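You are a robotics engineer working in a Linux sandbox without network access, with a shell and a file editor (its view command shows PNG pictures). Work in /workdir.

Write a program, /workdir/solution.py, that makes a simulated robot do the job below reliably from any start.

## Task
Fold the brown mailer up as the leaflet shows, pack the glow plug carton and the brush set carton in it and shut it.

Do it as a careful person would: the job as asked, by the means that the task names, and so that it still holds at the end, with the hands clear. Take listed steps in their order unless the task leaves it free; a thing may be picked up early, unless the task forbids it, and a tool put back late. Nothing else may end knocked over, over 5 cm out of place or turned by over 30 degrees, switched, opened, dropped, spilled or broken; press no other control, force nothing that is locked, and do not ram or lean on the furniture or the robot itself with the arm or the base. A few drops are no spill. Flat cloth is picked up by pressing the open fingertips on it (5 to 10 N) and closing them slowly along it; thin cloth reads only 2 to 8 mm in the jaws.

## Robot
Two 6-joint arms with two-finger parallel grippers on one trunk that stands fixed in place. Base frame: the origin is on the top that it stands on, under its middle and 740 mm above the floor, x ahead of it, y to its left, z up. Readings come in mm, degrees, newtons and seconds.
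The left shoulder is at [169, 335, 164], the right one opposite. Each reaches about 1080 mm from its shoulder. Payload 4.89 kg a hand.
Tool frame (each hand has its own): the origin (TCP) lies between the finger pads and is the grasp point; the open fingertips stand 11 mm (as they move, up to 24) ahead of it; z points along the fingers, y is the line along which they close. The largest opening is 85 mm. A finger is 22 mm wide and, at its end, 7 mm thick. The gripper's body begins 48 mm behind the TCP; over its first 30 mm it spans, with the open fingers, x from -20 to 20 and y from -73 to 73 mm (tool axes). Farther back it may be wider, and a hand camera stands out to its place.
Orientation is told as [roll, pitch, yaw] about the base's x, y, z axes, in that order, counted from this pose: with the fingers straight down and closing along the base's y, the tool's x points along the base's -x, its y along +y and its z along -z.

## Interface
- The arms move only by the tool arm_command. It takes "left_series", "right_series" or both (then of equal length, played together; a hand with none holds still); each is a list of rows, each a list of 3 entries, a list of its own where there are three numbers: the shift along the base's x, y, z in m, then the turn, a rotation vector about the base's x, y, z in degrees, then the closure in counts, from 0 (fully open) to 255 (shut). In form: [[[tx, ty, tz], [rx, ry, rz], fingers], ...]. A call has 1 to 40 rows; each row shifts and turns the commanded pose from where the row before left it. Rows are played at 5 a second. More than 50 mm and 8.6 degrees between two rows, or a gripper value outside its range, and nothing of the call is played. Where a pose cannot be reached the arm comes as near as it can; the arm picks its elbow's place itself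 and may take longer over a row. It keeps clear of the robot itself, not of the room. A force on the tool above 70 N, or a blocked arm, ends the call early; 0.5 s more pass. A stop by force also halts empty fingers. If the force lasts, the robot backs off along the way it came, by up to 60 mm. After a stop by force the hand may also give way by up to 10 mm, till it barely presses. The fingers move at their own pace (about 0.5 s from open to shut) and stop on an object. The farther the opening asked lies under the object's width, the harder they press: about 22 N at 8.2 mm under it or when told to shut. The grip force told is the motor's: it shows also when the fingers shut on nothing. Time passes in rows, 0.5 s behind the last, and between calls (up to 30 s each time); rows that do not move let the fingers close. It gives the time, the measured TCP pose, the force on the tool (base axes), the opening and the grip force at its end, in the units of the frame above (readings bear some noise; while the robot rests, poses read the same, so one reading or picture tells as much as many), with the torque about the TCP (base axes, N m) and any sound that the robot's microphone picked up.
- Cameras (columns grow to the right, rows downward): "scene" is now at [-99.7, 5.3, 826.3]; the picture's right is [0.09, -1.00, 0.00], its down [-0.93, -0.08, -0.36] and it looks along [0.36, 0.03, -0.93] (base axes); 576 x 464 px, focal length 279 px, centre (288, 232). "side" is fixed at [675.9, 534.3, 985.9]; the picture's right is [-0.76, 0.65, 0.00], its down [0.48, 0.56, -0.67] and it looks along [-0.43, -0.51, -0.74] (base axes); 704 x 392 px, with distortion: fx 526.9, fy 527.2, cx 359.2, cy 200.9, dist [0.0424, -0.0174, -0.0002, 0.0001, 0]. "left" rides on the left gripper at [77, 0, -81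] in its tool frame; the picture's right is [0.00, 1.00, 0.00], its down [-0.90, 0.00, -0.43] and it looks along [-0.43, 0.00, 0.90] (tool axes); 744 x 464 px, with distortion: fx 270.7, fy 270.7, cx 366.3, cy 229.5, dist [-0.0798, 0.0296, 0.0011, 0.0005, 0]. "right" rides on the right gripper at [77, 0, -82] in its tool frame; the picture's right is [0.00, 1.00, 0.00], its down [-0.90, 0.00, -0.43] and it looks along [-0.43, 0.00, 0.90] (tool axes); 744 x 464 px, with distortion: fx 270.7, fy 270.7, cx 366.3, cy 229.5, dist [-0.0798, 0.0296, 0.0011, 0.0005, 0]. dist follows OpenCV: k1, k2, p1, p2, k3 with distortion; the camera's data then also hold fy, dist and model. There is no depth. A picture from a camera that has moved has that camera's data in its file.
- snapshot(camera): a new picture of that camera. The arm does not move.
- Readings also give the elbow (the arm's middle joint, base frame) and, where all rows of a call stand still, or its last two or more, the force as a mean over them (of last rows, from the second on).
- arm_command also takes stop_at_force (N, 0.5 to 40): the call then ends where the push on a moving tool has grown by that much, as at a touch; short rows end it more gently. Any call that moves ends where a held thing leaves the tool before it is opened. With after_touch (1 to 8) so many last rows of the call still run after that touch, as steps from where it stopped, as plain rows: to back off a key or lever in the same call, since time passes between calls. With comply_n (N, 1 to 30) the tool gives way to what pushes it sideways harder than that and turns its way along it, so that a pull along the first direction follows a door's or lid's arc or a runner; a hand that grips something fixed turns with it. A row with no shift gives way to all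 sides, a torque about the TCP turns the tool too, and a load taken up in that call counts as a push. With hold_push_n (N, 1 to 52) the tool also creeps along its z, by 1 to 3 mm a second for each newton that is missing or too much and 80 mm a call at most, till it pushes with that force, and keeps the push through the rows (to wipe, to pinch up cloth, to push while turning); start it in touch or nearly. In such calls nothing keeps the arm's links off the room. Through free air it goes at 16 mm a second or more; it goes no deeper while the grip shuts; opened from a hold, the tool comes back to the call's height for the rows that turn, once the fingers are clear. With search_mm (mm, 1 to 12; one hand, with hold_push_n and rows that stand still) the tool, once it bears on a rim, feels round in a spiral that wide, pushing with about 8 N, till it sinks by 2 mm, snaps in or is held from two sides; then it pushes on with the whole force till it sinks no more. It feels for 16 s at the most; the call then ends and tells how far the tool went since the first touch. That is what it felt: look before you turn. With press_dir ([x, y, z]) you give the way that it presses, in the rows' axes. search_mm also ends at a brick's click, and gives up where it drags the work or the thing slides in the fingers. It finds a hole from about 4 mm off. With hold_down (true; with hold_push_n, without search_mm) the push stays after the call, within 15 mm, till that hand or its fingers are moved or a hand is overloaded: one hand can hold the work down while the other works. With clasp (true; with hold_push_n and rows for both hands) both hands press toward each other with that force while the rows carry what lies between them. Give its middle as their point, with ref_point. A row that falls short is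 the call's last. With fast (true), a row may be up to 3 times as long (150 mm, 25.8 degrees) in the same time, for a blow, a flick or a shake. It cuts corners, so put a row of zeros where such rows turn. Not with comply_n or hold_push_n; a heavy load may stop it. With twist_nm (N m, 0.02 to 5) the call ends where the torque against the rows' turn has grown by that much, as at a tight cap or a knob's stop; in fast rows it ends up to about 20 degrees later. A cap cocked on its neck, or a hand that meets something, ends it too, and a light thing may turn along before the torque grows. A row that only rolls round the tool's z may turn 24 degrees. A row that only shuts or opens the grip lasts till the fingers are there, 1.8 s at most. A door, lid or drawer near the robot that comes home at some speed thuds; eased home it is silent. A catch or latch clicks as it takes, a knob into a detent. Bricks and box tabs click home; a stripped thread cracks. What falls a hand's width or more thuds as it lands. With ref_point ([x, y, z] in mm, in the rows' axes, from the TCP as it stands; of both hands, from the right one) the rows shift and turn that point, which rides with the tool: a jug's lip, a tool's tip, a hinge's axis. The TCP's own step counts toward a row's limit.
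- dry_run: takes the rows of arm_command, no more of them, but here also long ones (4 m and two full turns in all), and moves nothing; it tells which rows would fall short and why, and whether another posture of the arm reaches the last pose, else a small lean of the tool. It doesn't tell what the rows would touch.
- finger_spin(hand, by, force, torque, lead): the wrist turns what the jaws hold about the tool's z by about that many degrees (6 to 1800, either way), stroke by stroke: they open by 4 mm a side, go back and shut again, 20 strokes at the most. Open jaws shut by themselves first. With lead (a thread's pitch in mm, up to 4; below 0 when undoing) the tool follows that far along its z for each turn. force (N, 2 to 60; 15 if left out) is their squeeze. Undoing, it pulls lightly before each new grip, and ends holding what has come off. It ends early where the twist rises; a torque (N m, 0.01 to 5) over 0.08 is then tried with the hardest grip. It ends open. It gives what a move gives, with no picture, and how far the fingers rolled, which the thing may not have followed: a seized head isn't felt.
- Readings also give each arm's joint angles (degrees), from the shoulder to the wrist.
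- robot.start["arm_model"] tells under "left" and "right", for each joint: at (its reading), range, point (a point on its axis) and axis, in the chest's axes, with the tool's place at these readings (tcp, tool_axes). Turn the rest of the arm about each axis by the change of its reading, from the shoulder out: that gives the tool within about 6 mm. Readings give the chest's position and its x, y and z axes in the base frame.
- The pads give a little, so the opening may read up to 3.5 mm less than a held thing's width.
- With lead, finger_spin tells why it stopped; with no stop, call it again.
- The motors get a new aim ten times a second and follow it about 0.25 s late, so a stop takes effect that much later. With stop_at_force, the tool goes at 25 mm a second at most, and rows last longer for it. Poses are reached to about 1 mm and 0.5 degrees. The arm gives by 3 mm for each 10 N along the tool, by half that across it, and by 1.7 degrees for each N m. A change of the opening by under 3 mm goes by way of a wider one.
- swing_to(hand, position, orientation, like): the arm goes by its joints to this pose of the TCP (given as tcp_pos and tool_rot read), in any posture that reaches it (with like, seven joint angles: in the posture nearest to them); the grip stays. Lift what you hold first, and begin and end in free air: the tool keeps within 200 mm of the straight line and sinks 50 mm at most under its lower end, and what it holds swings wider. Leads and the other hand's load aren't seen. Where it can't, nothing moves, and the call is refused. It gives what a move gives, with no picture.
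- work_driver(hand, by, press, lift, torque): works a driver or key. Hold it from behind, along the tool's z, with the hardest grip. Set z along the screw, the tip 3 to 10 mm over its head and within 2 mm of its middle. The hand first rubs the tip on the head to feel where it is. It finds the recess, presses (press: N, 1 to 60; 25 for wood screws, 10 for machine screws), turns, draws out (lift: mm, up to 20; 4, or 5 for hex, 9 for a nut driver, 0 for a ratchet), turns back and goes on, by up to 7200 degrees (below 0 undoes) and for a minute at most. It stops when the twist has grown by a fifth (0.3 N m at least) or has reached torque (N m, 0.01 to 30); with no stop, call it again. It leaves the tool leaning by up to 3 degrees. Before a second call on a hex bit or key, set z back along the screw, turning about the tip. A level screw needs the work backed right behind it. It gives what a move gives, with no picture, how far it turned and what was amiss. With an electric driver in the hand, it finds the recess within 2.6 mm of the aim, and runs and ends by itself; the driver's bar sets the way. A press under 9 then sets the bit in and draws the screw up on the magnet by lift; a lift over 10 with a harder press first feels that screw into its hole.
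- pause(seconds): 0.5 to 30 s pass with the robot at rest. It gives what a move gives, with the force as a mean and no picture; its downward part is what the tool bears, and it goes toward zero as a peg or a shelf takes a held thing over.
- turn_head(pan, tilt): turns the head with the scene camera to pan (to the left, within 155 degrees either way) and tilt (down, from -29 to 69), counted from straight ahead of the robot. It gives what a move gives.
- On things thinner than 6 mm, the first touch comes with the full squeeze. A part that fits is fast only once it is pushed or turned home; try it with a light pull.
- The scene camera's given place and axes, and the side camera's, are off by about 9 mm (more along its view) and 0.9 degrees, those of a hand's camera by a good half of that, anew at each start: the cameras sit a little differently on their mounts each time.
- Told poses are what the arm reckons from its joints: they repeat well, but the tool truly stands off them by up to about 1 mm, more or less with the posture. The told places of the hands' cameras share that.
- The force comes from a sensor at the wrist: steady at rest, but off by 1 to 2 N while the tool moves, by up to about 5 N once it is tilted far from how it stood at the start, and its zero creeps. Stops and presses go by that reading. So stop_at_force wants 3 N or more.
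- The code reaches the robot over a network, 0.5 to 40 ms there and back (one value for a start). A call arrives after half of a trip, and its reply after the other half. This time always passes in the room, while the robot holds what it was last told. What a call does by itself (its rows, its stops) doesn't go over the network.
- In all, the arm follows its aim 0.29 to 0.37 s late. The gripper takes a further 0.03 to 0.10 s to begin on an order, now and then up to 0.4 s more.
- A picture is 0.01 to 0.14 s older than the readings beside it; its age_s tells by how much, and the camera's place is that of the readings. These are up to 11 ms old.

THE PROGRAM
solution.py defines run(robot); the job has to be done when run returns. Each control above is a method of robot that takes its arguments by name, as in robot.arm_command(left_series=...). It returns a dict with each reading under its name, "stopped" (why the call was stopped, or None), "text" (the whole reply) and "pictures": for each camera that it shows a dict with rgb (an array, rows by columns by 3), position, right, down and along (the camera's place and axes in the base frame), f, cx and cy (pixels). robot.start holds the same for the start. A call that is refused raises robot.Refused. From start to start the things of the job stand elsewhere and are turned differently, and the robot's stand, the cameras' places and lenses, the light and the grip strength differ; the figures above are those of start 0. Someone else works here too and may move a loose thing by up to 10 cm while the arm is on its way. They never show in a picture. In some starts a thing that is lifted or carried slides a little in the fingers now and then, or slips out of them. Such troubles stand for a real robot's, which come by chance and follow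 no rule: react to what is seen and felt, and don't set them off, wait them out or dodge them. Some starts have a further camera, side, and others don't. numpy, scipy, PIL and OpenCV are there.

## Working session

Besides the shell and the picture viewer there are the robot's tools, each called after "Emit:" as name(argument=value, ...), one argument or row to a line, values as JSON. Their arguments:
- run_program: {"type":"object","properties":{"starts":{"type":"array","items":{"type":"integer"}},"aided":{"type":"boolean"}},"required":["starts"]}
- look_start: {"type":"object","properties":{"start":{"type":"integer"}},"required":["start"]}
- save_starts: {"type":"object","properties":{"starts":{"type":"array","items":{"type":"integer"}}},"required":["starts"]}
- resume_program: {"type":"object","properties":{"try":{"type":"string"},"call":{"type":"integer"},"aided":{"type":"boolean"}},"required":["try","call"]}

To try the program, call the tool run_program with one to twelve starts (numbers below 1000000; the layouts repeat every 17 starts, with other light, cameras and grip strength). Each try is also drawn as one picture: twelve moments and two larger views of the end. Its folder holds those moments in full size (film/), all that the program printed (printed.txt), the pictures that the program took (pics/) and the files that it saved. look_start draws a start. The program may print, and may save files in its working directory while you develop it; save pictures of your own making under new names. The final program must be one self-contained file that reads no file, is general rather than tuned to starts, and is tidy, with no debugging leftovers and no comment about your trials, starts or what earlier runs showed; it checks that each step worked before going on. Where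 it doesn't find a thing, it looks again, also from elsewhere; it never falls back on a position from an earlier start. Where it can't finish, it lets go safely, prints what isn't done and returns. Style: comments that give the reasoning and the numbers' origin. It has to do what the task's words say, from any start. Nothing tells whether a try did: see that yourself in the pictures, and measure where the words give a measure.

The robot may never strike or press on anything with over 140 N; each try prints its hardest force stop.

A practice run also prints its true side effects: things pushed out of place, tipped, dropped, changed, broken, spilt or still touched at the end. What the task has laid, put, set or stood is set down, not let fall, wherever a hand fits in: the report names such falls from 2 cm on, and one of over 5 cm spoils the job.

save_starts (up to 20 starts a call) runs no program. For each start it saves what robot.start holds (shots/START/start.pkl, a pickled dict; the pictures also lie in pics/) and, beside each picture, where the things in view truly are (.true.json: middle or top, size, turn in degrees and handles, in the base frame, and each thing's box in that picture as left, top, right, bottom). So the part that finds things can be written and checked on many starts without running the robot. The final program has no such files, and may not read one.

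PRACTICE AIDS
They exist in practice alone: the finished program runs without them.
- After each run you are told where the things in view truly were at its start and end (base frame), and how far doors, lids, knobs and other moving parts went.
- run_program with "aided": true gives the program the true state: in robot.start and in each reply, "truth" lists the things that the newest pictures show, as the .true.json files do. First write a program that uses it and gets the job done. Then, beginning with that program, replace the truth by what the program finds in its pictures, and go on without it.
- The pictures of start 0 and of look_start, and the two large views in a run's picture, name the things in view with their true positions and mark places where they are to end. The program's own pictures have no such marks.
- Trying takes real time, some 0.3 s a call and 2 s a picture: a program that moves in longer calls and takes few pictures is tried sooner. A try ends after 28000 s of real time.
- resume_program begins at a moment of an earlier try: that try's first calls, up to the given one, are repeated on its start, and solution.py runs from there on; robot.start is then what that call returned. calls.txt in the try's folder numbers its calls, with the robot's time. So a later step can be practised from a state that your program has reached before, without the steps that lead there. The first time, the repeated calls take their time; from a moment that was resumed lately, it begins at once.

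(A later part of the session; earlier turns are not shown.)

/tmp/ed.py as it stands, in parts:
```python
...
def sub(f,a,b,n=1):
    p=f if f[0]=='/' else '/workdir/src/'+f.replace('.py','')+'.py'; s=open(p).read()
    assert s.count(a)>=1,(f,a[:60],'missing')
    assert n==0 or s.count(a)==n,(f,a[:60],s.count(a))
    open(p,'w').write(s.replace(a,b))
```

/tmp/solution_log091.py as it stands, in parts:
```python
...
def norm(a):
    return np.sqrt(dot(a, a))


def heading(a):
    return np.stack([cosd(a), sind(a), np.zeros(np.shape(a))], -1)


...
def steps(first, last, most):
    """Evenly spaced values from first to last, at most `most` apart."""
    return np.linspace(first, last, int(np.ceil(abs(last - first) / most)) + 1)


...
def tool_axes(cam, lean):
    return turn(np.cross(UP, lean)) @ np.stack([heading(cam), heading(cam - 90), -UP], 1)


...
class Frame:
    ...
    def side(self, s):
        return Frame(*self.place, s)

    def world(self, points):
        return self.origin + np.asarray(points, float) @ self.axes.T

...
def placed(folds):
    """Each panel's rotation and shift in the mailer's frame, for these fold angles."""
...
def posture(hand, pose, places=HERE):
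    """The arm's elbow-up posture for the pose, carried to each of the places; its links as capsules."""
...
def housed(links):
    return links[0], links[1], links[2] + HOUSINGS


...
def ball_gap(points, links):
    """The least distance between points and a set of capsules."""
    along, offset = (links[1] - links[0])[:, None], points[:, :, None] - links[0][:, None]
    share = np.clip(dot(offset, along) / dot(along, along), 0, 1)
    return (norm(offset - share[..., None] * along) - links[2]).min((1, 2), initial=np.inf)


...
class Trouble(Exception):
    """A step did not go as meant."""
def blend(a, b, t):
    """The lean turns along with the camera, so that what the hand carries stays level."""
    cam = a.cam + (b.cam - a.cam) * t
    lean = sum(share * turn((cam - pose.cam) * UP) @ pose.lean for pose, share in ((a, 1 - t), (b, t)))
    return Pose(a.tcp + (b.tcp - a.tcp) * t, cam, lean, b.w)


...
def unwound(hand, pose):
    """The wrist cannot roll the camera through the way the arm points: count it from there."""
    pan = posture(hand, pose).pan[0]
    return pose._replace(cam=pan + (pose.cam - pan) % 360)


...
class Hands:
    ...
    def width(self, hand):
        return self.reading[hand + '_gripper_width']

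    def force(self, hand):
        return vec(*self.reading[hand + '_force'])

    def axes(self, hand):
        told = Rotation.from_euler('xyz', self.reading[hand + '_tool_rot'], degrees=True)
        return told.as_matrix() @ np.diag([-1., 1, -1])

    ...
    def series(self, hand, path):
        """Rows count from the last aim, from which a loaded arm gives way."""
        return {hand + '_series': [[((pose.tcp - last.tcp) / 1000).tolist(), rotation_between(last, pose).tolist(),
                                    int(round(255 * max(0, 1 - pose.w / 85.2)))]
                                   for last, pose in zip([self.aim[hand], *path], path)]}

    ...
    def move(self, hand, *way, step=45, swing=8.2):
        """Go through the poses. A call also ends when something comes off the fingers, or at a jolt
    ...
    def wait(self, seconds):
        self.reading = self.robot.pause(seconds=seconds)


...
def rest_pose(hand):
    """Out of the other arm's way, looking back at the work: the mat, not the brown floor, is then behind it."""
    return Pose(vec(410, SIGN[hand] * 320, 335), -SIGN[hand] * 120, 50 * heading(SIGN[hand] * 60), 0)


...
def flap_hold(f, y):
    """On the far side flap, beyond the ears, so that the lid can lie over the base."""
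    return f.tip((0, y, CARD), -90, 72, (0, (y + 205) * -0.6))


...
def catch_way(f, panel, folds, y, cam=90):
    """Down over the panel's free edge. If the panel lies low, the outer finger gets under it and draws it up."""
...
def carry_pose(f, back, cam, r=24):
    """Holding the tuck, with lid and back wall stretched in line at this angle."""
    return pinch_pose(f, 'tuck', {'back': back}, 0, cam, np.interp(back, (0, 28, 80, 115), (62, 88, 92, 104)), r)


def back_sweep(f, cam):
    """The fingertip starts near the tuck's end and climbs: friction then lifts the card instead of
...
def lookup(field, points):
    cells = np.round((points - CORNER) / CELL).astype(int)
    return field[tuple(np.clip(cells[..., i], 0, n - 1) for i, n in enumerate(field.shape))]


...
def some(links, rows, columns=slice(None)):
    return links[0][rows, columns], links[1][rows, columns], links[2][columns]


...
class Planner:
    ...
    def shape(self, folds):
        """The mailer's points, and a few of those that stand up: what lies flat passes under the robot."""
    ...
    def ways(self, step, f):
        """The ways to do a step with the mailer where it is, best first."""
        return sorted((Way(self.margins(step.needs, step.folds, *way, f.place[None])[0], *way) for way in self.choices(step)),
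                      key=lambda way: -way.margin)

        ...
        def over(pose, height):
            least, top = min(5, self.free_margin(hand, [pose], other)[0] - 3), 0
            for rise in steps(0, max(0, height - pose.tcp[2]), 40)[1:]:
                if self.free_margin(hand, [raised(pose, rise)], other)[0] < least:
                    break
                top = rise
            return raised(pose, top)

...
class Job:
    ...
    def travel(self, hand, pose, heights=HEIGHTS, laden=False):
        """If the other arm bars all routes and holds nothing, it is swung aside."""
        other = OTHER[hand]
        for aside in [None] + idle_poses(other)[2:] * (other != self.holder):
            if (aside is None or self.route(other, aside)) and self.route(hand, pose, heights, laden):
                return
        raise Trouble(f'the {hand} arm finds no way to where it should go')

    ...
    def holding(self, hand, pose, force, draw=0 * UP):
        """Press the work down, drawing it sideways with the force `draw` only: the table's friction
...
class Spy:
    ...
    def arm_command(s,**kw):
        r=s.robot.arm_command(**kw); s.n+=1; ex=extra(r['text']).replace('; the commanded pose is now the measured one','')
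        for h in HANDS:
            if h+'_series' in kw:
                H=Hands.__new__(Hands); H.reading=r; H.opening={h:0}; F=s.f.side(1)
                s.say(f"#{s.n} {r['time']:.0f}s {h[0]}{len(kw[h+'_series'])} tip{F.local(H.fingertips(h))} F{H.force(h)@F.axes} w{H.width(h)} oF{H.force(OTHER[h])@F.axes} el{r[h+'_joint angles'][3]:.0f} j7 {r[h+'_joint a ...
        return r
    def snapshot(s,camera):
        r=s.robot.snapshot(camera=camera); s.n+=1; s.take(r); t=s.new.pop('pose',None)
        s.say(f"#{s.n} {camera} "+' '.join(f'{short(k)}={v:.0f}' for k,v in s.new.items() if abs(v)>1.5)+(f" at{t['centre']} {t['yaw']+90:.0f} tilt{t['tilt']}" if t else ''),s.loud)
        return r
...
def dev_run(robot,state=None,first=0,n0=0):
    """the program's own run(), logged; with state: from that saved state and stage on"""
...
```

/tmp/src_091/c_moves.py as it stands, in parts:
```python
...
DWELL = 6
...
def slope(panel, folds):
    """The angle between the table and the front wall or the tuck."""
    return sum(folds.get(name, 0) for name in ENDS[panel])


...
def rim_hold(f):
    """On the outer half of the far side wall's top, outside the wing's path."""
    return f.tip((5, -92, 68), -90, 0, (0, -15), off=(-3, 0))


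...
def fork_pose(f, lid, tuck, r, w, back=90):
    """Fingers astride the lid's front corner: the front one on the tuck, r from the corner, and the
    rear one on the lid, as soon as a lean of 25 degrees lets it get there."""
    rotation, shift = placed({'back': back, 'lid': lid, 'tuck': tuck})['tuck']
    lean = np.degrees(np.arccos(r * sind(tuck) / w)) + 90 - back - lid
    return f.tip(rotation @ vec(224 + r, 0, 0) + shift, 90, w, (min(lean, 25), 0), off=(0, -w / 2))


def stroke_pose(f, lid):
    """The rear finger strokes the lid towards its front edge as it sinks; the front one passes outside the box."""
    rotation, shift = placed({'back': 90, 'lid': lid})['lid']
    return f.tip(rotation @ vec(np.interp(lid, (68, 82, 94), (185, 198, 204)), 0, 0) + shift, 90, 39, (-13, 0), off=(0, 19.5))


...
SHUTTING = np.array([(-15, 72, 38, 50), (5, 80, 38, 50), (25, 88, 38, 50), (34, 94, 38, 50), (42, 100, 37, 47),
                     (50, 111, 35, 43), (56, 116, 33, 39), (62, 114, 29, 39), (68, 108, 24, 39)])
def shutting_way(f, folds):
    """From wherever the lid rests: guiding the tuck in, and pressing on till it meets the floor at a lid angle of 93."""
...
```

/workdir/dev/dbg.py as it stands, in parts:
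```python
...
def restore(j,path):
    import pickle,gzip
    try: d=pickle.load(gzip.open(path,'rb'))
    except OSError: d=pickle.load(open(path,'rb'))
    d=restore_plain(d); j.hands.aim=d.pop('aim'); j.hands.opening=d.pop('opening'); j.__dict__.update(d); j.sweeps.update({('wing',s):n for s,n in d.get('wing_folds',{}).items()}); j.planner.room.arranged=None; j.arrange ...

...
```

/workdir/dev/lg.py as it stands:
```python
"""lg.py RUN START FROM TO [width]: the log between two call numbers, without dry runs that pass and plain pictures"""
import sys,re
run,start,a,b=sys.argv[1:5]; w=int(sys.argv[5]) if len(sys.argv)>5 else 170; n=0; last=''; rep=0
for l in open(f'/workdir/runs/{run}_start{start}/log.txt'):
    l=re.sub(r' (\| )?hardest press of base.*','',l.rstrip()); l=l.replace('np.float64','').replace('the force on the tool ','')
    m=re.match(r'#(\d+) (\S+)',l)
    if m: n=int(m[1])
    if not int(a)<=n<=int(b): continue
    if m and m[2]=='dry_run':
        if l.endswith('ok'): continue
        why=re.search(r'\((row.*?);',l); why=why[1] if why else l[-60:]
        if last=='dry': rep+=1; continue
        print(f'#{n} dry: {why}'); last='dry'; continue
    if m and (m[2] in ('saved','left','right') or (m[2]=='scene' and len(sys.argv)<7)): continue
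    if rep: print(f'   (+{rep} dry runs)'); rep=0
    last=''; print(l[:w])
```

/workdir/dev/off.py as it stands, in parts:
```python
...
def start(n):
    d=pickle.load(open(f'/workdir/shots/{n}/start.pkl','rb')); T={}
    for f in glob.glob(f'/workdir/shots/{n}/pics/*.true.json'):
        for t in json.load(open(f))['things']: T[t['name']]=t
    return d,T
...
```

```bash
cd /workdir; python3 dev/lg.py 091 209 64 74 200; grep -n -m3 "back_needs" runs/091_start207/log.txt; cat > /tmp/t1.py <<'E'
import sys; sys.path.insert(0,'/workdir/dev'); import dbg; from dbg import *
import glob
class R: 
    pass
j=Job.__new__(Job); j.hands=R(); j.sweeps={}
st=sorted(int(p.split('_')[-1][:-4]) for p in glob.glob('/workdir/runs/091_start207/state_*.pkl')); print(st)
restore(j,'/workdir/runs/091_start207/state_%d.pkl'%max(s for s in st if s<164))
print(j.frame.place,j.folds['back'])
f=j.frame.side(1)
there,back=back_sweep(f,90)
for p in [there[1],there[13],there[-1]]+back:
    arm=posture('left',p); L=arm.links
    up=some(L,slice(None),slice(2,4))
    print(p.tcp, 'pan',arm.pan,'el',arm.elbow,'mast',[gap(some(L,slice(None),slice(i,i+1)),MAST).round()[0] for i in range(1,8)],'own',gap(some(L,slice(None),slice(5,None)),some(L,slice(None),slice(0,3))).round(), 'elbow',L[0][0,3],L[1][0,3], 'room',[ (lookup(j.planner.room.free,L[1][:,i])-L[2][i]).round()[0] for i in (1,2,3)])
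E
python3 /tmp/t1.py
```

```text
#64 104s l20 tip[-138.6  330.7   63.3] F[-1.1  0.4  1.7] w75.5 oF[ 0.3  0.1 -0.1] el103 j7 28
hover [ 101.5 -285.6  -49.5] [ 102.7 -282.2  -46.8]
#67 106s l1 tip[-137.5  327.2   48.2] F[-1.2  0.9  1.3] w75.5 oF[-0.3 -0.3  0.5] el103 j7 31
#68 107s l6 tip[-137.2  327.2   18.5] F[-0.9  0.3  1.3] w75.5 oF[ 0.4 -0.4  0.6] el104 j7 31
#69 109s l1 tip[-140.4  328.2   13.7] F[-1.1  0.2  4.7] w52.2 oF[ 0.3 -0.1  0.4] el104 j7 31
#70 110s l1 tip[-140.2  328.    42.2] F[-1.   1.  -1.1] w52.2 oF[-0.1 -0.3  0. ] el103 j7 31
#72 117s l32 tip[ 203.1 -538.2   44.4] F[ 0.2  0.  -2.3] w52.2 oF[0.  0.  0.1] el143 j7 99 the right upper arm leant on something, up to 7 N
#73 118s l6 tip[ 203.5 -537.5   37.6] F[-0.2 -0.  -2.9] w52.2 oF[-0.3 -0.1  0.3] el143 j7 99 stopped in row 4 (left hand): changed by as much as was asked; the commanded pose now lies on the row's lin
#74 120s l1 tip[ 200.3 -537.2   43.1] F[-0.2 -0.2 -1.9] w75.8 oF[-0.2  0.1  0.3] el143 j7 99
188:back_needs Way(margin=np.float64(14.535002692939969), hand='left', s=1, option=(-205, 90)) [126.  127.9  39.9]
[20, 42, 70, 83, 111, 124, 149, 162, 214, 270, 283, 329, 354, 376, 402, 428]
[126.  127.9  39.9] 0
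[320.5 303.8 153.6] pan [4.] el [140.6] mast [np.float64(195.0), np.float64(192.0), np.float64(174.0), np.float64(333.0), np.float64(354.0), np.float64(343.0), np.float64(384.0)] own [134.] elbow [-156.1  405.   529.7] [-145.7  255.4  529.7] room [np.float64(293.0), np.float64(551.0), np.float64(543.0)]
[ 68.9  93.2 190.2] pan [-64.2] el [132.] mast [np.float64(274.0), np.float64(286.0), np.float64(431.0), np.float64(264.0), np.float64(152.0), np.float64(119.0), np.float64(89.0)] own [170.] elbow [-16.2 577.9 551.2] [-151.3  512.7  551.2] room [np.float64(450.0), np.float64(650.0), np.float64(648.0)]
[123.6 139.   36.5] pan [-49.5] el [153.1] mast [np.float64(240.0), np.float64(255.0), np.float64(316.0), np.float64(295.0), np.float64(176.0), np.float64(157.0), np.float64(106.0)] own [69.] elbow [ -3.9 494.9 577.4] [-118.   397.6  577.4] room [np.float64(420.0), np.float64(569.0), np.float64(569.0)]
[134.6 148.1  61.9] pan [-46.3] el [151.5] mast [np.float64(233.0), np.float64(249.0), np.float64(340.0), np.float64(309.0), np.float64(187.0), np.float64(175.0), np.float64(128.0)] own [79.] elbow [-40.9 525.5 563.1] [-149.3  421.9  563.1] room [np.float64(411.0), np.float64(604.0), np.float64(601.0)]
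[141.6 154.   68.8] pan [-44.1] el [151.2] mast [np.float64(229.0), np.float64(245.0), np.float64(344.0), np.float64(316.0), np.float64(193.0), np.float64(184.0), np.float64(139.0)] own [81.] elbow [-55.5 532.2 557.3] [-160.   424.5  557.3] room [np.float64(405.0), np.float64(614.0), np.float64(612.0)]
[ 75.3  98.5 191.1] pan [-62.7] el [132.4] mast [np.float64(270.0), np.float64(282.0), np.float64(432.0), np.float64(271.0), np.float64(157.0), np.float64(127.0), np.float64(97.0)] own [165.] elbow [-23.6 581.9 548. ] [-156.9  513.   548. ] room [np.float64(448.0), np.float64(653.0), np.float64(652.0)]
[ 92.7 113.1 208.9] pan [-58.2] el [131.4] mast [np.float64(259.0), np.float64(273.0), np.float64(435.0), np.float64(292.0), np.float64(174.0), np.float64(153.0), np.float64(123.0)] own [162.] elbow [-47.8 593.8 536.6] [-175.3  514.7  536.6] room [np.float64(435.0), np.float64(668.0), np.float64(667.0)]
[113.3 130.3 219.6] pan [-52.5] el [131.2] mast [np.float64(246.0), np.float64(261.0), np.float64(430.0), np.float64(314.0), np.float64(192.0), np.float64(180.0), np.float64(152.0)] own [155.] elbow [-76.7 598.2 524.8] [-195.7  506.9  524.8] room [np.float64(426.0), np.float64(680.0), np.float64(677.0)]
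[134.7 148.3 226.4] pan [-46.2] el [131.3] mast [np.float64(233.0), np.float64(249.0), np.float64(418.0), np.float64(334.0), np.float64(210.0), np.float64(205.0), np.float64(180.0)] own [149.] elbow [-107.   594.4  513.7] [-215.3  490.6  513.7] room [np.float64(411.0), np.float64(688.0), np.float64(685.0)]
[156.5 166.6 229.2] pan [-39.5] el [131.7] mast [np.float64(220.0), np.float64(238.0), np.float64(398.0), np.float64(351.0), np.float64(226.0), np.float64(226.0), np.float64(209.0)] own [142.] elbow [-136.5  582.2  504.1] [-232.   466.5  504.1] room [np.float64(394.0), np.float64(692.0), np.float64(685.0)]
[179.  185.4 228. ] pan [-32.5] el [132.4] mast [np.float64(210.0), np.float64(228.0), np.float64(372.0), np.float64(366.0), np.float64(242.0), np.float64(241.0), np.float64(237.0)] own [135.] elbow [-163.3  562.2  496.5] [-243.8  435.6  496.5] room [np.float64(378.0), np.float64(687.0), np.float64(685.0)]
[201.6 204.3 222.4] pan [-25.4] el [133.5] mast [np.float64(201.0), np.float64(220.0), np.float64(340.0), np.float64(375.0), np.float64(257.0), np.float64(254.0), np.float64(265.0)] own [128.] elbow [-184.3  536.2  491.8] [-248.7  400.7  491.8] room [np.float64(361.0), np.float64(680.0), np.float64(675.0)]
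[201.6 204.3 282.4] pan [-25.4] el [124.7] mast [np.float64(201.0), np.float64(220.0), np.float64(340.0), np.float64(380.0), np.float64(267.0), np.float64(264.0), np.float64(277.0)] own [173.] elbow [-184.   536.   492.1] [-248.4  400.5  492.1] room [np.float64(361.0), np.float64(680.0), np.float64(675.0)]
```

View /workdir/runs/091_start207/film.png

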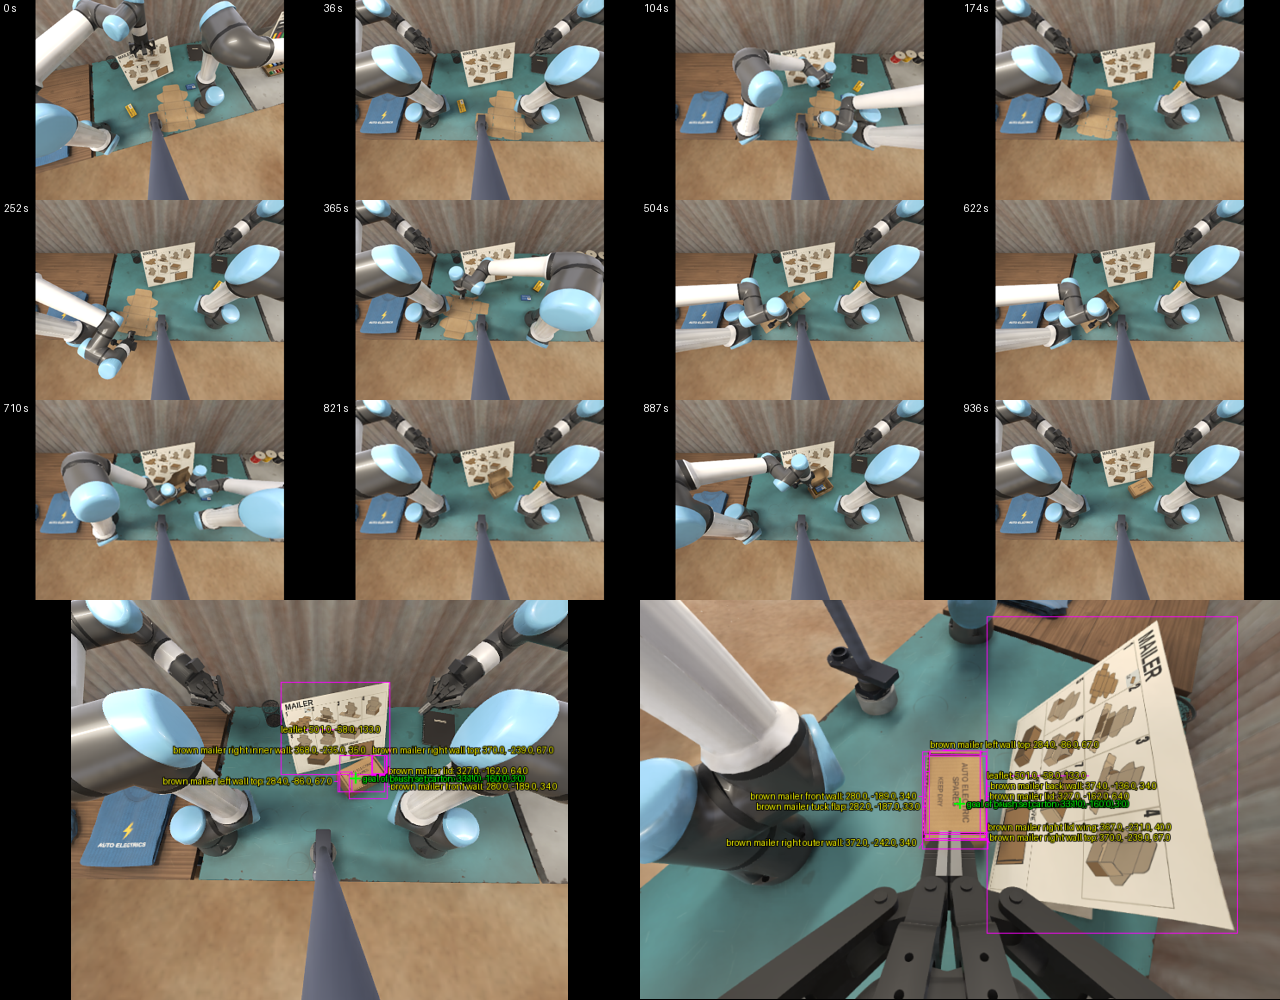

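```bash
cd /workdir; cat /tmp/ed.py; cat > /tmp/e1.py <<'E'
import sys; sys.path.insert(0,'/tmp'); from ed import sub
sub('e_plan',"""                way.insert(1, blend(*(unwound(hand, pose) for pose in way), 0.5)._replace(tcp=vec(*via, height)))""",
"""                middle = blend(*(unwound(hand, pose) for pose in way), 0.5)
                way.insert(1, middle._replace(tcp=vec(*via, max(height, min(start.tcp[2], goal.tcp[2])))))""")
sub('b_arm','''    def play(self, hand, path, **options):
        self.reading = self.robot.arm_command(**self.series(hand, path), **options)
        self.heard += self.reading['text']
        self.opening[hand] = path[-1].w
        self.aim[hand] = path[-1]
        stopped = self.reading['stopped']
        if stopped or 'measured one' in self.reading['text']:
            # Both arms now count from where they stand, so a hand that was pressing must press anew.
            pressed, self.aim = self.aim[OTHER[hand]], {h: self.pose(h) for h in HANDS}
            if norm(pressed.tcp - self.aim[OTHER[hand]].tcp) > 2.5:
                self.play(OTHER[hand], [pressed])
        return stopped
''','''    def command(self, hand, path, **options):
        self.reading = self.robot.arm_command(**self.series(hand, path), **options)
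        self.heard += self.reading['text']
        self.opening[hand] = path[-1].w
        self.aim[hand] = path[-1]
        if self.reading['stopped'] or 'measured one' in self.reading['text']:
            self.aim = {h: self.pose(h) for h in HANDS}
        return self.reading['stopped']

    def play(self, hand, path, **options):
        """After a stop both arms count from where they stand, so a hand that was pressing must press anew."""
        other, pressed = OTHER[hand], self.aim[OTHER[hand]]
        stopped = self.command(hand, path, **options)
        for _ in range(3):
            if norm(pressed.tcp - self.aim[other].tcp) > 2.5:
                self.command(other, [pressed])
        return stopped
''')
sub('c_moves','''def stroke_pose(f, lid):
    """The rear finger strokes the lid towards its front edge as it sinks; the front one passes outside the box."""
    rotation, shift = placed({'back': 90, 'lid': lid})['lid']
    return f.tip(rotation @ vec(np.interp(lid, (68, 82, 94), (185, 198, 204)), 0, 0) + shift, 90, 39, (-13, 0), off=(0, 19.5))
''','''def stroke_pose(f, lid, w=39):
    """The rear finger strokes the lid towards its front edge as it sinks; the front one passes outside the box."""
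    rotation, shift = placed({'back': 90, 'lid': lid})['lid']
    return f.tip(rotation @ vec(np.interp(lid, (68, 82, 94), (185, 198, 204)), 0, 0) + shift, 90, w, (-13, 0), off=(0, w / 2))
''')
sub('c_moves','''def shutting_way(f, folds):
    """From wherever the lid rests: guiding the tuck in, and pressing on till it meets the floor at a lid angle of 93."""
    lid = min(folds['lid'], 80)
    pressing = [stroke_pose(f, a) for a in steps(max(lid, 72), 94, 3)]
    if lid < 64:
        r, w = (np.interp(lid, SHUTTING[:, 0], SHUTTING[:, i]) for i in (2, 3))
        # The back wall may lean out by some degrees; it comes upright on the way.
        guiding = [fork_pose(f, *corner, np.interp(corner[0], (lid, lid + 60), (folds['back'], 90)))
                   for corner in ((lid, folds['tuck'], r, w), *SHUTTING[SHUTTING[:, 0] > lid + 4])]
    else:
        guiding = [stroke_pose(f, lid)]
    return [raised(guiding[0], 60), raised(guiding[0], 10), *guiding[1:]], pressing
''','''def guiding_way(f, folds, inward):
    """From wherever the lid rests till the tuck is in. Each mm inward gives its end 1.4 mm more room."""
    def at(angle, *corner):
        # The back wall may lean out by some degrees; it comes upright on the way.
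        pose = fork_pose(f, angle, *corner, np.interp(angle, (lid, lid + 60), (folds['back'], 90)))
        return shifted(pose, np.interp(angle, (34, 50), (0, inward)) * f.axes[:, 0])
    lid = min(folds['lid'], 80)
    r, w = (np.interp(lid, SHUTTING[:, 0], SHUTTING[:, i]) for i in (2, 3))
    first = at(lid, folds['tuck'], r, w) if lid < 64 else stroke_pose(f, lid)
    return [raised(first, 60), raised(first, 10), *(at(*corner) for corner in SHUTTING if corner[0] > lid + 4)]


def pressing_way(f, folds):
    """On till the tuck meets the floor at a lid angle of 93, and off again. If the front wall leans
    out, the front finger passes wider and pushes it upright before it leaves."""
    leaning = folds['front'] < 87
    there = [stroke_pose(f, a, 39 + 8 * leaning) for a in steps(np.clip(folds['lid'], 72, 80), 94, 3)]
    clear = raised(there[-1], 6)
    return there, [clear, shifted(clear, 21 * f.axes[:, 0]), clear] * int(leaning) + [raised(there[-1], 45)]
''')
sub('a_geom','''def withdrawn(pose, by):
    """The pose drawn back along the fingers."""
    return pose._replace(tcp=pose.tcp - by * tool_axes(pose.cam, pose.lean)[:, 2])


def raised(pose, by):
    return pose._replace(tcp=pose.tcp + by * UP)
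''','''def shifted(pose, shift):
    return pose._replace(tcp=pose.tcp + shift)


def withdrawn(pose, by):
    """The pose drawn back along the fingers."""
    return shifted(pose, -by * tool_axes(pose.cam, pose.lean)[:, 2])


def raised(pose, by):
    return shifted(pose, by * UP)
''')
sub('c_moves',"start = there[0]._replace(tcp=there[0].tcp + f.axes @ vec(18, 30, 0))","start = shifted(there[0], f.axes @ vec(18, 30, 0))")
sub('f_job',"hands.aim[hand]._replace(tcp=hands.aim[hand].tcp + np.clip(surplus / (4, 4, 3.2), -4, 4))","shifted(hands.aim[hand], np.clip(surplus / (4, 4, 3.2), -4, 4))")
sub('f_job',"pose._replace(tcp=pose.tcp + 40 * (heading(a) + UP))","shifted(pose, 40 * (heading(a) + UP))")
sub('f_job',"over._replace(tcp=over.tcp - 45 * f.axes[:, 0])","shifted(over, -45 * f.axes[:, 0])")
sub('f_job','''        guiding, pressing = shutting_way(f, self.folds)
        with self.holding(OTHER[hand], rim_hold(f), 22):
            self.travel(hand, guiding[0])
            hands.move(hand, *guiding[1:], step=10)
            if hands.width(hand) > guiding[-1].w + 5:
                self.folds.update(lid=30, tuck=65)
                raise Trouble('the tuck got stuck between the fingers')
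            hands.move(hand, *pressing, step=10)
            hands.wait(DWELL)
            hands.move(hand, raised(pressing[-1], 45), step=8)
            self.folds.update(back=90, lid=90, tuck=90)
''','''        # The box's place is known to 3 mm or so: each new attempt bends the tuck in by that much more.
        guiding = guiding_way(f, self.folds, 2 + 3 * min(self.sweeps['lid'], 2))
        pressing, leaving = pressing_way(f, self.folds)
        with self.holding(OTHER[hand], rim_hold(f), 22):
            self.travel(hand, guiding[0])
            free = hands.force(hand)
            self.sweeps['lid'] += 1
            hands.move(hand, *guiding[1:], step=5)
            if hands.width(hand) > guiding[-1].w + 5 or (hands.force(hand) - free)[2] > 15:
                self.folds.update(lid=30, tuck=65)
                raise Trouble('the tuck did not go in')
            hands.move(hand, *pressing, step=10)
            hands.wait(DWELL)
            hands.move(hand, *leaving, step=8)
            self.folds.update(front=90, back=90, lid=90, tuck=90)
''')
sub('f_job','''            slide = slope(panel, self.folds) > RAISED and self.planner.slide(handle, step, then, self.frame)
''','''            # A lid that is half down hangs over the handle.
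            handy = slope(panel, self.folds) > RAISED and self.folds['lid'] < 20
            slide = handy and self.planner.slide(handle, step, then, self.frame)
''')
sub('f_job','''        print(step.needs.__name__, way, self.frame.place)  # dev
''','''        if way.margin < 1:
            self.planner.barred = []
            way = self.planner.ways(step._replace(folds=dict(self.folds)), self.frame)[0]
        print(step.needs.__name__, way, self.frame.place)  # dev
''')
sub('f_job','''            raise Trouble('the mailer has been moved')
''','''            self.trying = None
            raise Trouble('the mailer has been moved')
''')
sub('f_job','''        self.hands.move(hand, *there[2:], step=25)
''','''        self.hands.move(hand, *there[2:-1], step=25)
        self.hands.move(hand, there[-1], step=5)
''')
sub('c_moves','''    there = back_sweep(f, cam)[0]
    poses = [(there[-1], 154), (there[13], 128), (there[1], 60)] +''','''    there, back = back_sweep(f, cam)
    poses = [(there[-1], 154), (there[13], 128), (there[1], 60), (back[-1], 91), (there[0], 91)]
    poses +=''')
E
python3 /tmp/e1.py; grep -n "poses +=" -B3 -A2 src/c_moves.py | head -20; for r in runs/091_start2*; do echo $r; grep -A14 "^back_needs" $r/log.txt | head -0; grep -B1 "pause {'seconds': 6}" $r/log.txt | grep " [lr]3[0-9] tip" | cut -c1-110 | head -3; done
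```

```text
import sys
def sub(f,a,b,n=1):
    p=f if f[0]=='/' else '/workdir/src/'+f.replace('.py','')+'.py'; s=open(p).read()
    assert s.count(a)>=1,(f,a[:60],'missing')
    assert n==0 or s.count(a)==n,(f,a[:60],s.count(a))
    open(p,'w').write(s.replace(a,b))
296-def back_needs(f, folds, y, cam):
297-    there, back = back_sweep(f, cam)
298-    poses = [(there[-1], 154), (there[13], 128), (there[1], 60), (back[-1], 91), (there[0], 91)]
299:    poses += [(carry_pose(f, a, cam), a) for a in (80, 115)]
300-    return flap_hold(f, y), [(catch_way(f, 'tuck', folds, 0, cam)[1], {**folds, 'back': 15})] + [(pose, {**folds, 'back': a}) for pose, a in poses]
301-
--
303-def side_needs(f, folds):
304-    enter, rise, tip, home = roll_way(f)
305-    poses = [way[i] for way in (ear_sweep(f, EARS[0])[0], ear_sweep(f, EARS[1])[0], wing_sweep(f)[0]) for i in (1, 9, -1)]
306:    poses += [tip[4], home[0], lock_pose(f, 1, 0)]
307-    return clamp_pose(f), [(pose, folds) for pose in poses] + [(pose, {**folds, ('outer', 1): a}) for pose, a in ((enter[1], 12), (rise[4], 45))]
308-
runs/091_start204
#207 404s r34 tip[ 14.5 -11.6  32.8] F[14.3  2.8 42. ] w0.0 oF[ 1.3 -0.9 29.5] el122 j7 -103 
runs/091_start205
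#174 342s l34 tip[ 7.3  7.7 30.3] F[14.5  4.  47.1] w0.0 oF[-0.5 -1.3 29.1] el124 j7 38 
runs/091_start206
#203 397s l34 tip[11.7  9.1 30.1] F[14.9  9.2 50.3] w0.0 oF[-1.8 -2.  30. ] el141 j7 -17 
runs/091_start207
#183 435s l34 tip[ 9.5  8.1 29.4] F[17.3  7.7 47.4] w0.0 oF[-3.1 -0.4 30.9] el152 j7 -2 
runs/091_start208
#180 361s l34 tip[ 7.6  7.6 31. ] F[15.4  5.9 49.6] w0.0 oF[-3.1 -0.8 29.8] el123 j7 38 
runs/091_start209
#304 557s r34 tip[14.7 -9.4 31.5] F[15.4  0.8 41.5] w0.0 oF[ 2.4  0.3 34. ] el124 j7 -100 
runs/091_start211
#200 430s l34 tip[ 9.7  8.5 28.8] F[12.7  8.9 45. ] w0.0 oF[-3.  -0.2 31.7] el148 j7 -15 
#238 538s l34 tip[ 7.7 -9.7 25.2] F[17.9 -1.  40.6] w0.0 oF[ 0.6  0.  30.4] el145 j7 102 
runs/091_start213
#224 441s l34 tip[10.7  9.1 29.8] F[15.6 11.5 49.1] w0.0 oF[-3.4 -2.7 31. ] el143 j7 -6 
runs/091_start214
#175 330s l34 tip[10.8  8.4 30.3] F[13.5  8.  48.3] w0.0 oF[-2.9 -1.4 32.1] el138 j7 -14 
runs/091_start215
#184 364s l34 tip[ 9.4  7.7 30.3] F[16.6 10.  49.7] w0.0 oF[-1.2 -2.7 29.9] el133 j7 10 
runs/091_start216
#180 352s l34 tip[ 9.3  9.7 30. ] F[17.   9.8 48.5] w0.0 oF[-2.9 -1.  29. ] el139 j7 14 
runs/091_start218
#233 489s l34 tip[11.7  8.8 30.3] F[14.6 10.3 47.9] w0.0 oF[-2.6 -0.7 31.6] el144 j7 -31 
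```

```bash
cd /workdir; cat > /tmp/e2.py <<'E'
import sys; sys.path.insert(0,'/tmp'); from ed import sub
sub('f_job',"and self.folds['lid'] < 20","and self.folds['back'] + self.folds['lid'] < 110")
sub('c_moves','''    poses += [(carry_pose(f, a, cam), a) for a in (80, 115)]
    return flap_hold(f, y), [(catch_way(f, 'tuck', folds, 0, cam)[1], {**folds, 'back': 15})] + [(pose, {**folds, 'back': a}) for pose, a in poses]
''','''    poses += [(catch_way(f, 'tuck', folds, 0, cam)[1], 15), (carry_pose(f, 80, cam), 80), (carry_pose(f, 115, cam), 115)]
    return flap_hold(f, y), [(pose, {**folds, 'back': a}) for pose, a in poses]
''')
E
python3 /tmp/e2.py; cat > /tmp/t2.py <<'E'
import sys; sys.path.insert(0,'/workdir/dev'); import dbg; from dbg import *
import glob,re
from multiprocessing import Pool
class R: pass
def one(d):
    out=[]; n=0
    st=sorted(int(p.split('_')[-1][:-4]) for p in glob.glob(d+'/state_*.pkl'))
    for l in open(d+'/log.txt'):
        m=re.match(r'#(\d+)',l)
        if m: n=int(m[1])
        if l.startswith('back_needs'):
            j=Job.__new__(Job); j.hands=R(); j.sweeps={}
            restore(j,d+'/state_%d.pkl'%max(s for s in st if s<=n))
            w=j.planner.ways(Step(back_needs,dict(j.folds)),j.frame)[0]
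            high=j.frame.world(j.planner.shape({**j.folds,'back':91})[1])
            rest=[ball_gap(high[None],some(housed(posture(h,rest_pose(h)).links),slice(None),slice(7)))[0].round() for h in HANDS]
            out.append(f"{d[-3:]} old {re.search(r'float64.([-0-9.]{1,4})',l)[1]} new {w.margin:.1f} {w[1:]} {j.frame.place.round()} rest {rest}".replace('np.float64',''))
    return out
with Pool(4) as p:
    for o in p.map(one,sorted(glob.glob('/workdir/runs/091_start*')+glob.glob('/workdir/runs/086_start*'))): print(*o,sep='\n')
E
nproc; time python3 /tmp/t2.py; sed -n 1,60p dev/chain.py
```

```text
2
102 old 18.8 new 18.9 ('right', -1, (-205, 90)) [271.  15.  60.] rest [(109.0), (235.0)]
105 old 15.4 new -15.0 ('left', 1, (-205, 90)) [126. 126.  40.] rest [(0.0), (235.0)]
108 old 16.5 new 16.6 ('left', 1, (-175, 90)) [196. -56.  70.] rest [(189.0), (149.0)]
111 old 16.7 new 16.8 ('left', 1, (-205, 90)) [209.  82.  41.] rest [(23.0), (218.0)]
114 old 25.0 new 25.0 ('left', 1, (-205, 90)) [215.  20.  50.] rest [(83.0), (191.0)]
115 old 19.0 new 19.0 ('left', 1, (-175, 90)) [196. -53.  69.] rest [(185.0), (151.0)]
117 old 25.0 new 25.0 ('left', 1, (-175, 90)) [216. 107.  30.] rest [(34.0), (229.0)]
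118 old 20.5 new 20.5 ('left', 1, (-205, 90)) [209. 119.  30.] rest [(16.0), (237.0)]
204 old 18.0 new 18.0 ('right', -1, (-205, 90)) [269.  17.  60.] rest [(107.0), (238.0)]
205 old 18.3 new 18.4 ('left', 1, (-175, 90)) [197. -54.  70.] rest [(187.0), (151.0)]
206 old 22.5 new 22.5 ('left', 1, (-205, 90)) [227.  79.  31.] rest [(46.0), (210.0)]
207 old 14.5 new -15.0 ('left', 1, (-205, 90)) [126. 128.  40.] rest [(-1.0), (235.0)]
208 old 10.0 new 10.0 ('left', 1, (-175, 90)) [200. -57.  70.] rest [(190.0), (150.0)]
209 old 13.0 new 13.0 ('right', -1, (-205, 90)) [250.  18.  59.] rest [(104.0), (225.0)]
211 old 20.5 new 20.5 ('left', 1, (-205, 90)) [163. 111.  30.] rest [(-10.0), (220.0)]
211 old 24.1 new 24.2 ('left', -1, (-205, -90)) [253. 129. 160.] rest [(64.0), (248.0)]
213 old 17.2 new 17.2 ('left', 1, (-205, 90)) [210.  84.  41.] rest [(22.0), (219.0)]
214 old 25.0 new 25.0 ('left', 1, (-205, 90)) [230.  61.  33.] rest [(58.0), (200.0)]
215 old 25.0 new 25.0 ('left', 1, (-175, 90)) [217.  18.  50.] rest [(85.0), (191.0)]
216 old 25.0 new 25.0 ('left', 1, (-205, 90)) [228.  63.  60.] rest [(54.0), (247.0)]
218 old 25.0 new 25.0 ('left', 1, (-205, 90)) [198. 108.  30.] rest [(12.0), (225.0)]
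218 old 24.8 new 24.9 ('left', 1, (-175, 90)) [216. 107.  20.] rest [(54.0), (225.0)]
"""plans the whole folding offline for saved starts"""
import sys; sys.path.insert(0,'/workdir/dev')
from off import start,Still,links_of,foot
from dbg import *
import dbg
dbg.print=lambda *a,**k: None
class J(Job):
    def __init__(j,n,dx=0):
        d,T=start(n); Job.__init__(j,Still(d)); m=T['brown mailer']; j.frame=Frame(*(vec(*m['centre'][:2],m['yaw']+90)+dx))
        views=[View('scene',d['pictures']['scene'],links_of(j.hands))]
        room=Room(views); j.planner=Planner(room)
        room.furnish(views,np.any([j.blank()]+[foot(T[k]) for k in ('glow plug carton','brush set carton') if k in T],0))
        if 'leaflet' in T:
            t=T['leaflet']; L=Frame(*t['centre'][:2],t['yaw']+90); q=L.local(PLAN)
            room.height=np.maximum(room.height,np.where((abs(q[...,0])<97)&(abs(q[...,1])<215),(q[...,0]+97)*1.37,0))
        j.cartons={CARTONS[0]:vec(360,-510,320),CARTONS[1]:vec(360,510,220)}; j.arrange(); j.out=[f'{n}:']
    def look(j): pass
    def slide(j,panel,grip,places):
        h=front_handle_needs if panel=='front' else tuck_handle_needs
        b=min(j.planner.margins(h,j.folds,*grip[1:],between(a,c,20)).min() for a,c in zip(places,places[1:]))
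        j.frame=Frame(*places[-1]); j.out.append(f'>{grip.hand[0]}{len(places)-1}({b:.0f})'+','.join(str(int(v)) for v in j.frame.place))
    def prepare(j,step,then=None):
        try: r=Job.prepare(j,step,then)
        finally:
            w=j.planner.ways(step._replace(folds=dict(j.folds)),j.frame)[0]; j.out.append(f'{step.needs.__name__[:-6]}{w.s:+d}{w.hand[0]}={w.margin:.0f}'+'!!!'*int(w.margin<3))
        return r
    def lift_edge(j,panel,needs,then=None): j.prepare(Step(needs,None),then); j.folds[panel]=38
    def square_front(j,then): j.prepare(Step(front_needs,None),then); j.folds.update({'front':90,('front ear',1):-32,('front ear',-1):-32})
    def square_back(j): j.prepare(Step(back_needs,None),Step(side_needs,STANDING)); j.folds.update({'front':80,'back':91,'tuck':8,('back ear',1):-34,('back ear',-1):-34})
    def first_edge(j):
        edges=[Step(needs,dict(j.folds)) for needs in (front_edge_needs,tuck_edge_needs)]
        for _ in range(5):
            front,tuck=(j.planner.ways(step,j.frame)[0].margin for step in edges)
            push=max(tuck,front)<ENOUGH and j.planner.pushes(j.frame,edges); push=push and push[0]
            if not push: break
            h,way=push; sp=j.frame.local(way[2].tcp); j.frame=Frame(*shoved(j.frame,sp*vec(1,1,0),way[3].tcp-way[2].tcp)); j.out.append(f'push{h[0]}')
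        j.lift_edge(*(('tuck',tuck_edge_needs) if tuck>=min(front,ENOUGH) else ('front',front_edge_needs)))
    def all(j):
        while j.next_wall(): pass
        sides=(1,-1)
        while sides:
            h,f,_=j.prepare(Step(side_needs,None,sides)); sides=tuple(s for s in sides if s!=f.s)
            j.folds.update({(n,f.s):90 for n in (*EARS,*FLAP,'wing')},front=90)
        j.prepare(Step(open_needs,None),Step(shut_needs,{**j.folds,**OPEN})); j.folds.update(OPEN)
        j.out.append('pack'+'/'.join(f"{max(j.planner.free_margin(h,[p,raised(p,95)])[0] for p in [pack_pose(j.frame,CARTONS[0],c) for c in (90,-90)]):.0f}" for h in HANDS))
        j.prepare(Step(shut_needs,None))
if __name__=='__main__':
    import builtins
    for n in map(int,sys.argv[1:]):
        t=time.time(); j=J(n)
        try: j.all()
        except Trouble as e: j.out.append('FAIL '+str(e))
        builtins.print(' '.join(j.out),f'{time.time()-t:.0f}s',flush=True)
real	0m19.935s
user	0m21.159s
sys	0m2.919s
```

```bash
cd /workdir; (timeout 280 python3 dev/chain.py 3 2 7 9 > /tmp/c1.txt 2>&1 & timeout 280 python3 dev/chain.py 10 12 14 1 > /tmp/c2.txt 2>&1; wait); cat /tmp/c1.txt /tmp/c2.txt
cat > solution.py <<'E'
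import sys; sys.path.insert(0,'/workdir/dev'); import dbg; from dbg import *
def run(robot):
    gw=dbg.guiding_way; n=[0]
    def gw2(f,folds,inward):
        n[0]+=1
        return gw(f,folds,-3 if n[0]==1 else inward)
    dbg.guiding_way=gw2
    move=Hands.move
    def move2(h,hand,*way,**o):
        move(h,hand,*way,**o)
        if o.get('step') in (5,10,8):
            h.robot.loud=True; h.robot.snapshot('scene'); h.robot.loud=False
    Hands.move=move2
    dbg.dev_run(robot,'/workdir/runs/091_start209/state_493.pkl',5,493)
E
```

```text
(no output)
```

Emit:
resume_program(
  try="091_start209",
  call=493,
  aided=true,
)

```text
start 209: the program ran to its end; ended at 1036 s after 55 calls; force stops 0; side effects: none; picture: runs/093_start209/film.png
truly, at the start (base frame, mm): brown mailer middle [175.0, 55.0, 2.0], turned 54.0 degrees; glow plug carton middle [99.0, -287.0, 9.0], turned 131.0 degrees; brown mailer inside top [172.0, 57.0, 3.0], turned 54.0 degrees; brush set carton middle [205.0, 428.0, 10.0], turned 87.0 degrees; brown mailer right front ear middle [310.0, 94.0, 2.0], turned to -0.0 degrees (shut 90.0, open 0.0); brown mailer front wall middle [245.0, 4.0, 2.0], turned to 0.0 degrees (shut 90.0, open 0.0); brown mailer right outer wall middle [249.0, 154.0, 2.0], turned to -0.0 degrees (shut 90.0, open 0.0); brown mailer right wall top middle [270.0, 183.0, 2.0], turned to 0.0 degrees (shut 90.0, open 0.0); brown mailer right inner wall middle [291.0, 212.0, 2.0], turned to 0.0 degrees (shut 90.0, open 0.0); brown mailer left front ear middle [178.0, -85.0, 2.0], turned to -0.0 degrees (shut 90.0, open 0.0)
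truly, at the end (base frame, mm): brown mailer right wall top middle [223.0, -184.0, 66.0], turned to 92.2 degrees (shut 90.0, open 0.0); brown mailer back wall middle [307.0, -126.0, 34.0], turned to 91.2 degrees (shut 90.0, open 0.0); brown mailer right lid wing middle [227.0, -177.0, 40.0], turned to 89.1 degrees (shut 90.0, open 0.0); brown mailer lid middle [259.0, -104.0, 64.0], turned to 91.3 degrees (shut 90.0, open 0.0); brown mailer right outer wall middle [221.0, -187.0, 34.0], turned to 89.6 degrees (shut 90.0, open 0.0); brown mailer right inner wall middle [224.0, -180.0, 34.0], turned to 87.2 degrees (shut 90.0, open 0.0); brown mailer right front ear middle [193.0, -170.0, 35.0], turned to 89.4 degrees (shut 90.0, open 0.0); brown mailer left wall top middle [295.0, -24.0, 67.0], turned to 82.6 degrees (shut 90.0, open 0.0); brown mailer left lid wing middle [293.0, -32.0, 40.0], turned to 89.1 degrees (shut 90.0, open 0.0); brown mailer tuck flap middle [212.0, -83.0, 33.0], turned to 88.2 degrees (shut 90.0, open 0.0); brown mailer left inner wall middle [294.0, -28.0, 35.0], turned to 96.7 degrees (shut 90.0, open 0.0); brown mailer front wall middle [207.0, -81.0, 34.0], turned to 85.0 degrees (shut 90.0, open 0.0); brown mailer left outer wall middle [297.0, -21.0, 34.0], turned to 89.6 degrees (shut 90.0, open 0.0)
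truly, parts that move: brown mailer right front ear turns from 90 (shut) to 0 (open) degrees: -0 at the start, -0 to 89.4 on the way, 89.4 at the end; brown mailer front wall turns from 90 (shut) to 0 (open) degrees: 0 at the start, 0 to 91.1 on the way, 85 at the end; brown mailer right outer wall turns from 90 (shut) to 0 (open) degrees: -0 at the start, -0 to 89.6 on the way, 89.6 at the end; brown mailer right wall top turns from 90 (shut) to 0 (open) degrees: 0 at the start, 0 to 92.4 on the way, 92.2 at the end; brown mailer right inner wall turns from 90 (shut) to 0 (open) degrees: 0 at the start, 0 to 87.2 on the way, 87.2 at the end; brown mailer left front ear turns from 90 (shut) to 0 (open) degrees: -0 at the start, -0 to -0 on the way, -0 at the end; brown mailer tuck flap turns from 90 (shut) to 0 (open) degrees: 63.4 at the start, 63.4 to 113.2 on the way, 88.2 at the end; brown mailer right lid wing turns from 90 (shut) to 0 (open) degrees: 86.5 at the start, 86.5 to 89.1 on the way, 89.1 at the end
#508 scene t+=82 w+=89 tuck=100 lid=58 o+=90 i+=97 front=84 w-=88 t-=92 back=91 i-=87 o-=90 at[264.0, -107.0, 2.0] -24 tilt0
Trying again: the tuck did not go in
#535 scene t+=82 tuck=113 w+=89 lid=65 o+=90 front=84 w-=89 t-=92 back=91 i-=87 o-=90 at[259.0, -104.0, 2.0] -24 tilt0
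#537 scene t+=83 front=84 tuck=88 w+=89 o+=90 lid=91 t-=92 w-=89 i-=87 o-=90 back=91 at[259.0, -104.0, 2.0] -24 tilt0
#540 scene t+=83 w+=89 o+=90 lid=91 front=85 tuck=88 t-=92 back=91 w-=89 i-=87 o-=90 at[259.0, -104.0, 2.0] -24 tilt0
#548 shut_lid done 198s
The mailer is folded, packed and shut.
```

```bash
cd /workdir; python3 dev/lg.py 093 209 505 548 190; cat /tmp/c1.txt /tmp/c2.txt; tail -5 dev/chain.py | head -3; head -20 dev/off.py
```

```text
#505 952s r18 tip[109.8  -1.  239.5] F[-0.4  2.  -0.7] w50.0 oF[-1.1  0.7 23. ] el106 j7 -56
#506 961s r40 tip[-10.4   1.  133.1] F[0.  1.9 2.4] w50.3 oF[-1.6  0.8 23.5] el130 j7 -34
#507 965s r14 tip[-29.1   0.8  97.3] F[11.7 -8.7 25.6] w43.3 oF[-1.7  1.  23.2] el136 j7 -15
Trying again: the tuck did not go in
#510 966s l6 tip[  2.7 103.4  87.3] F[-0.   0.3  1.2] w0.0 oF[ 1.9 -0.5  2.3] el124 j7 -78 stopped in row 5 (right hand): the held thing left the tool
#511 967s r1 tip[-32.5   1.1  87.3] F[-0.2  0.2  4.3] w39.2 oF[0.2 0.4 1.2] el137 j7 -15
#512 969s l5 tip[  4.9 119.6 153.6] F[-0.2  0.1  0.8] w0.0 oF[-0.2  0.   4.2] el120 j7 -80
#514 971s r6 tip[-54.4   1.  175.7] F[ 1.4 -0.8 -0.5] w52.2 oF[-0.1  0.1  0.9] el128 j7 -12
#516 977s l27 tip[-43.3 432.  319.2] F[ 1.7 -1.1  0.1] w0.0 oF[ 1.4 -0.8 -0.4] el99 j7 24
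#518 982s r21 tip[ 205.3 -124.2  318.7] F[-0.5  1.6 -1.6] w0.0 oF[ 1.6 -0.9  0.4] el99 j7 24
#521 look front=84 back=91 lid=38 tuck=65 fe+=82 be+=90 w+=87 o+=90 t+=88/82 i+=90/97 fe-=85 be-=85/90 w-=88 o-=90 t-=83/92 i-=90 at[ 256. -103.  -25.] err[-2.7 -0.1] -1.1
shut_needs Way(margin=(25.0), hand='right', s=-1, option=()) [ 256.5 -103.   -25.1]
#523 990s l26 tip[  4.9 120.5 164.3] F[0.2 0.3 1.3] w0.0 oF[-0.7  1.6 -1.7] el119 j7 -80
#526 992s l5 tip[ 4.4 98.8 81.5] F[-0.1  0.6  1.6] w0.0 oF[-0.5  1.7 -1.3] el124 j7 -77
#527 994s l5 tip[ 3.9 95.  66.9] F[-1.   0.3  6.5] w0.0 oF[-0.7  1.5 -1.4] el125 j7 -77
#528 996s l5 tip[ 3.9 94.9 66.8] F[-1.7  0.2  9.3] w0.0 oF[-0.5  1.5 -1.7] el125 j7 -77
#529 997s l6 tip[ 4.  94.8 66.5] F[-4.   0.8 17.5] w0.0 oF[-0.5  1.4 -1.4] el125 j7 -77
#530 999s l5 tip[ 4.  94.8 66.4] F[-1.  -0.  21.6] w0.0 oF[-0.8  1.4 -1.5] el126 j7 -77
#531 1000s l4 tip[ 4.  94.6 66.4] F[-2.5  0.9 24.9] w0.0 oF[-0.6  1.1 -1.1] el126 j7 -77
#533 1005s r20 tip[-26.6   0.8 197.5] F[ 0.3  1.  -0.9] w48.5 oF[-1.2  0.7 23.7] el123 j7 -29
#534 1011s r25 tip[-25.5   0.6  87.3] F[ 0.5 -0.3  3.9] w40.3 oF[-1.   0.7 23.8] el137 j7 -15
#536 1013s r10 tip[-55.5   1.1  58.3] F[ 3.4 -1.1  2.9] w47.4 oF[-0.9  0.8 23.7] el138 j7 -10
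#538 pause {'seconds': 6}
#539 1023s r12 tip[-55.9   0.6 101.4] F[ 0.8 -0.5 -0.6] w46.6 oF[-1.   1.  23.5] el135 j7 -11
#542 1028s r23 tip[ 211.9 -124.5  319.4] F[-0.7  1.3 -1.4] w0.0 oF[-0.8  1.2 23.6] el99 j7 24
#543 1030s l3 tip[  4.6 121.6 161.9] F[0.3 0.7 0.5] w0.0 oF[-0.7  1.5 -1. ] el120 j7 -81
#545 1036s l27 tip[-36.4 430.1 320.3] F[ 1.4 -1.5  0.3] w0.0 oF[-1.   1.7 -1.7] el99 j7 24
#548 look front=85 back=90 lid=84/91 tuck=84/88 fe+=79 be+=90 w+=87 o+=89 t+=86/83 i+=90/97 fe-=84/89 be-=85/90 w-=88 o-=88 t-=81/92 i-=90 at[ 257. -103.  -25.] err[-2.5  0.3] -0.4
#548 shut_lid done 198s
The mailer is folded, packed and shut.
    for n in map(int,sys.argv[1:]):
        t=time.time(); j=J(n)
        try: j.all()
"""offline helpers: rooms of the saved starts"""
import sys,pickle,json,glob; sys.path.insert(0,'/workdir/dev')
from dbg import *
from PIL import Image
class Still:
    def __init__(s,start): s.start=start
def start(n):
    d=pickle.load(open(f'/workdir/shots/{n}/start.pkl','rb')); T={}
    for f in glob.glob(f'/workdir/shots/{n}/pics/*.true.json'):
        for t in json.load(open(f))['things']: T[t['name']]=t
    return d,T
def links_of(H):
    L=[posture(h,H.pose(h)).links for h in HANDS]+[MAST]
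    return np.vstack([l[0][0] for l in L]),np.vstack([l[1][0] for l in L]),np.hstack([l[2] for l in L])
def foot(t):
    f=Frame(*t['centre'][:2],t['yaw']); return filled(f.world([(a*t['size'][0]/2,b*t['size'][1]/2,0) for a in(1,-1) for b in(1,-1)]))
def room_of(n):
    d,T=start(n); H=Hands(Still(d)); m=T['brown mailer']; f=Frame(*m['centre'][:2],m['yaw']+90)
    views=[View(c,d['pictures'][c],links_of(H)) for c in ('scene',)]
    cov=np.any([filled(f.world(np.pad(p.outline,((0,0),(0,1))))) for p in PANELS.values()]+[foot(T[k]) for k in ('glow plug carton','brush set carton') if k in T],0)
```

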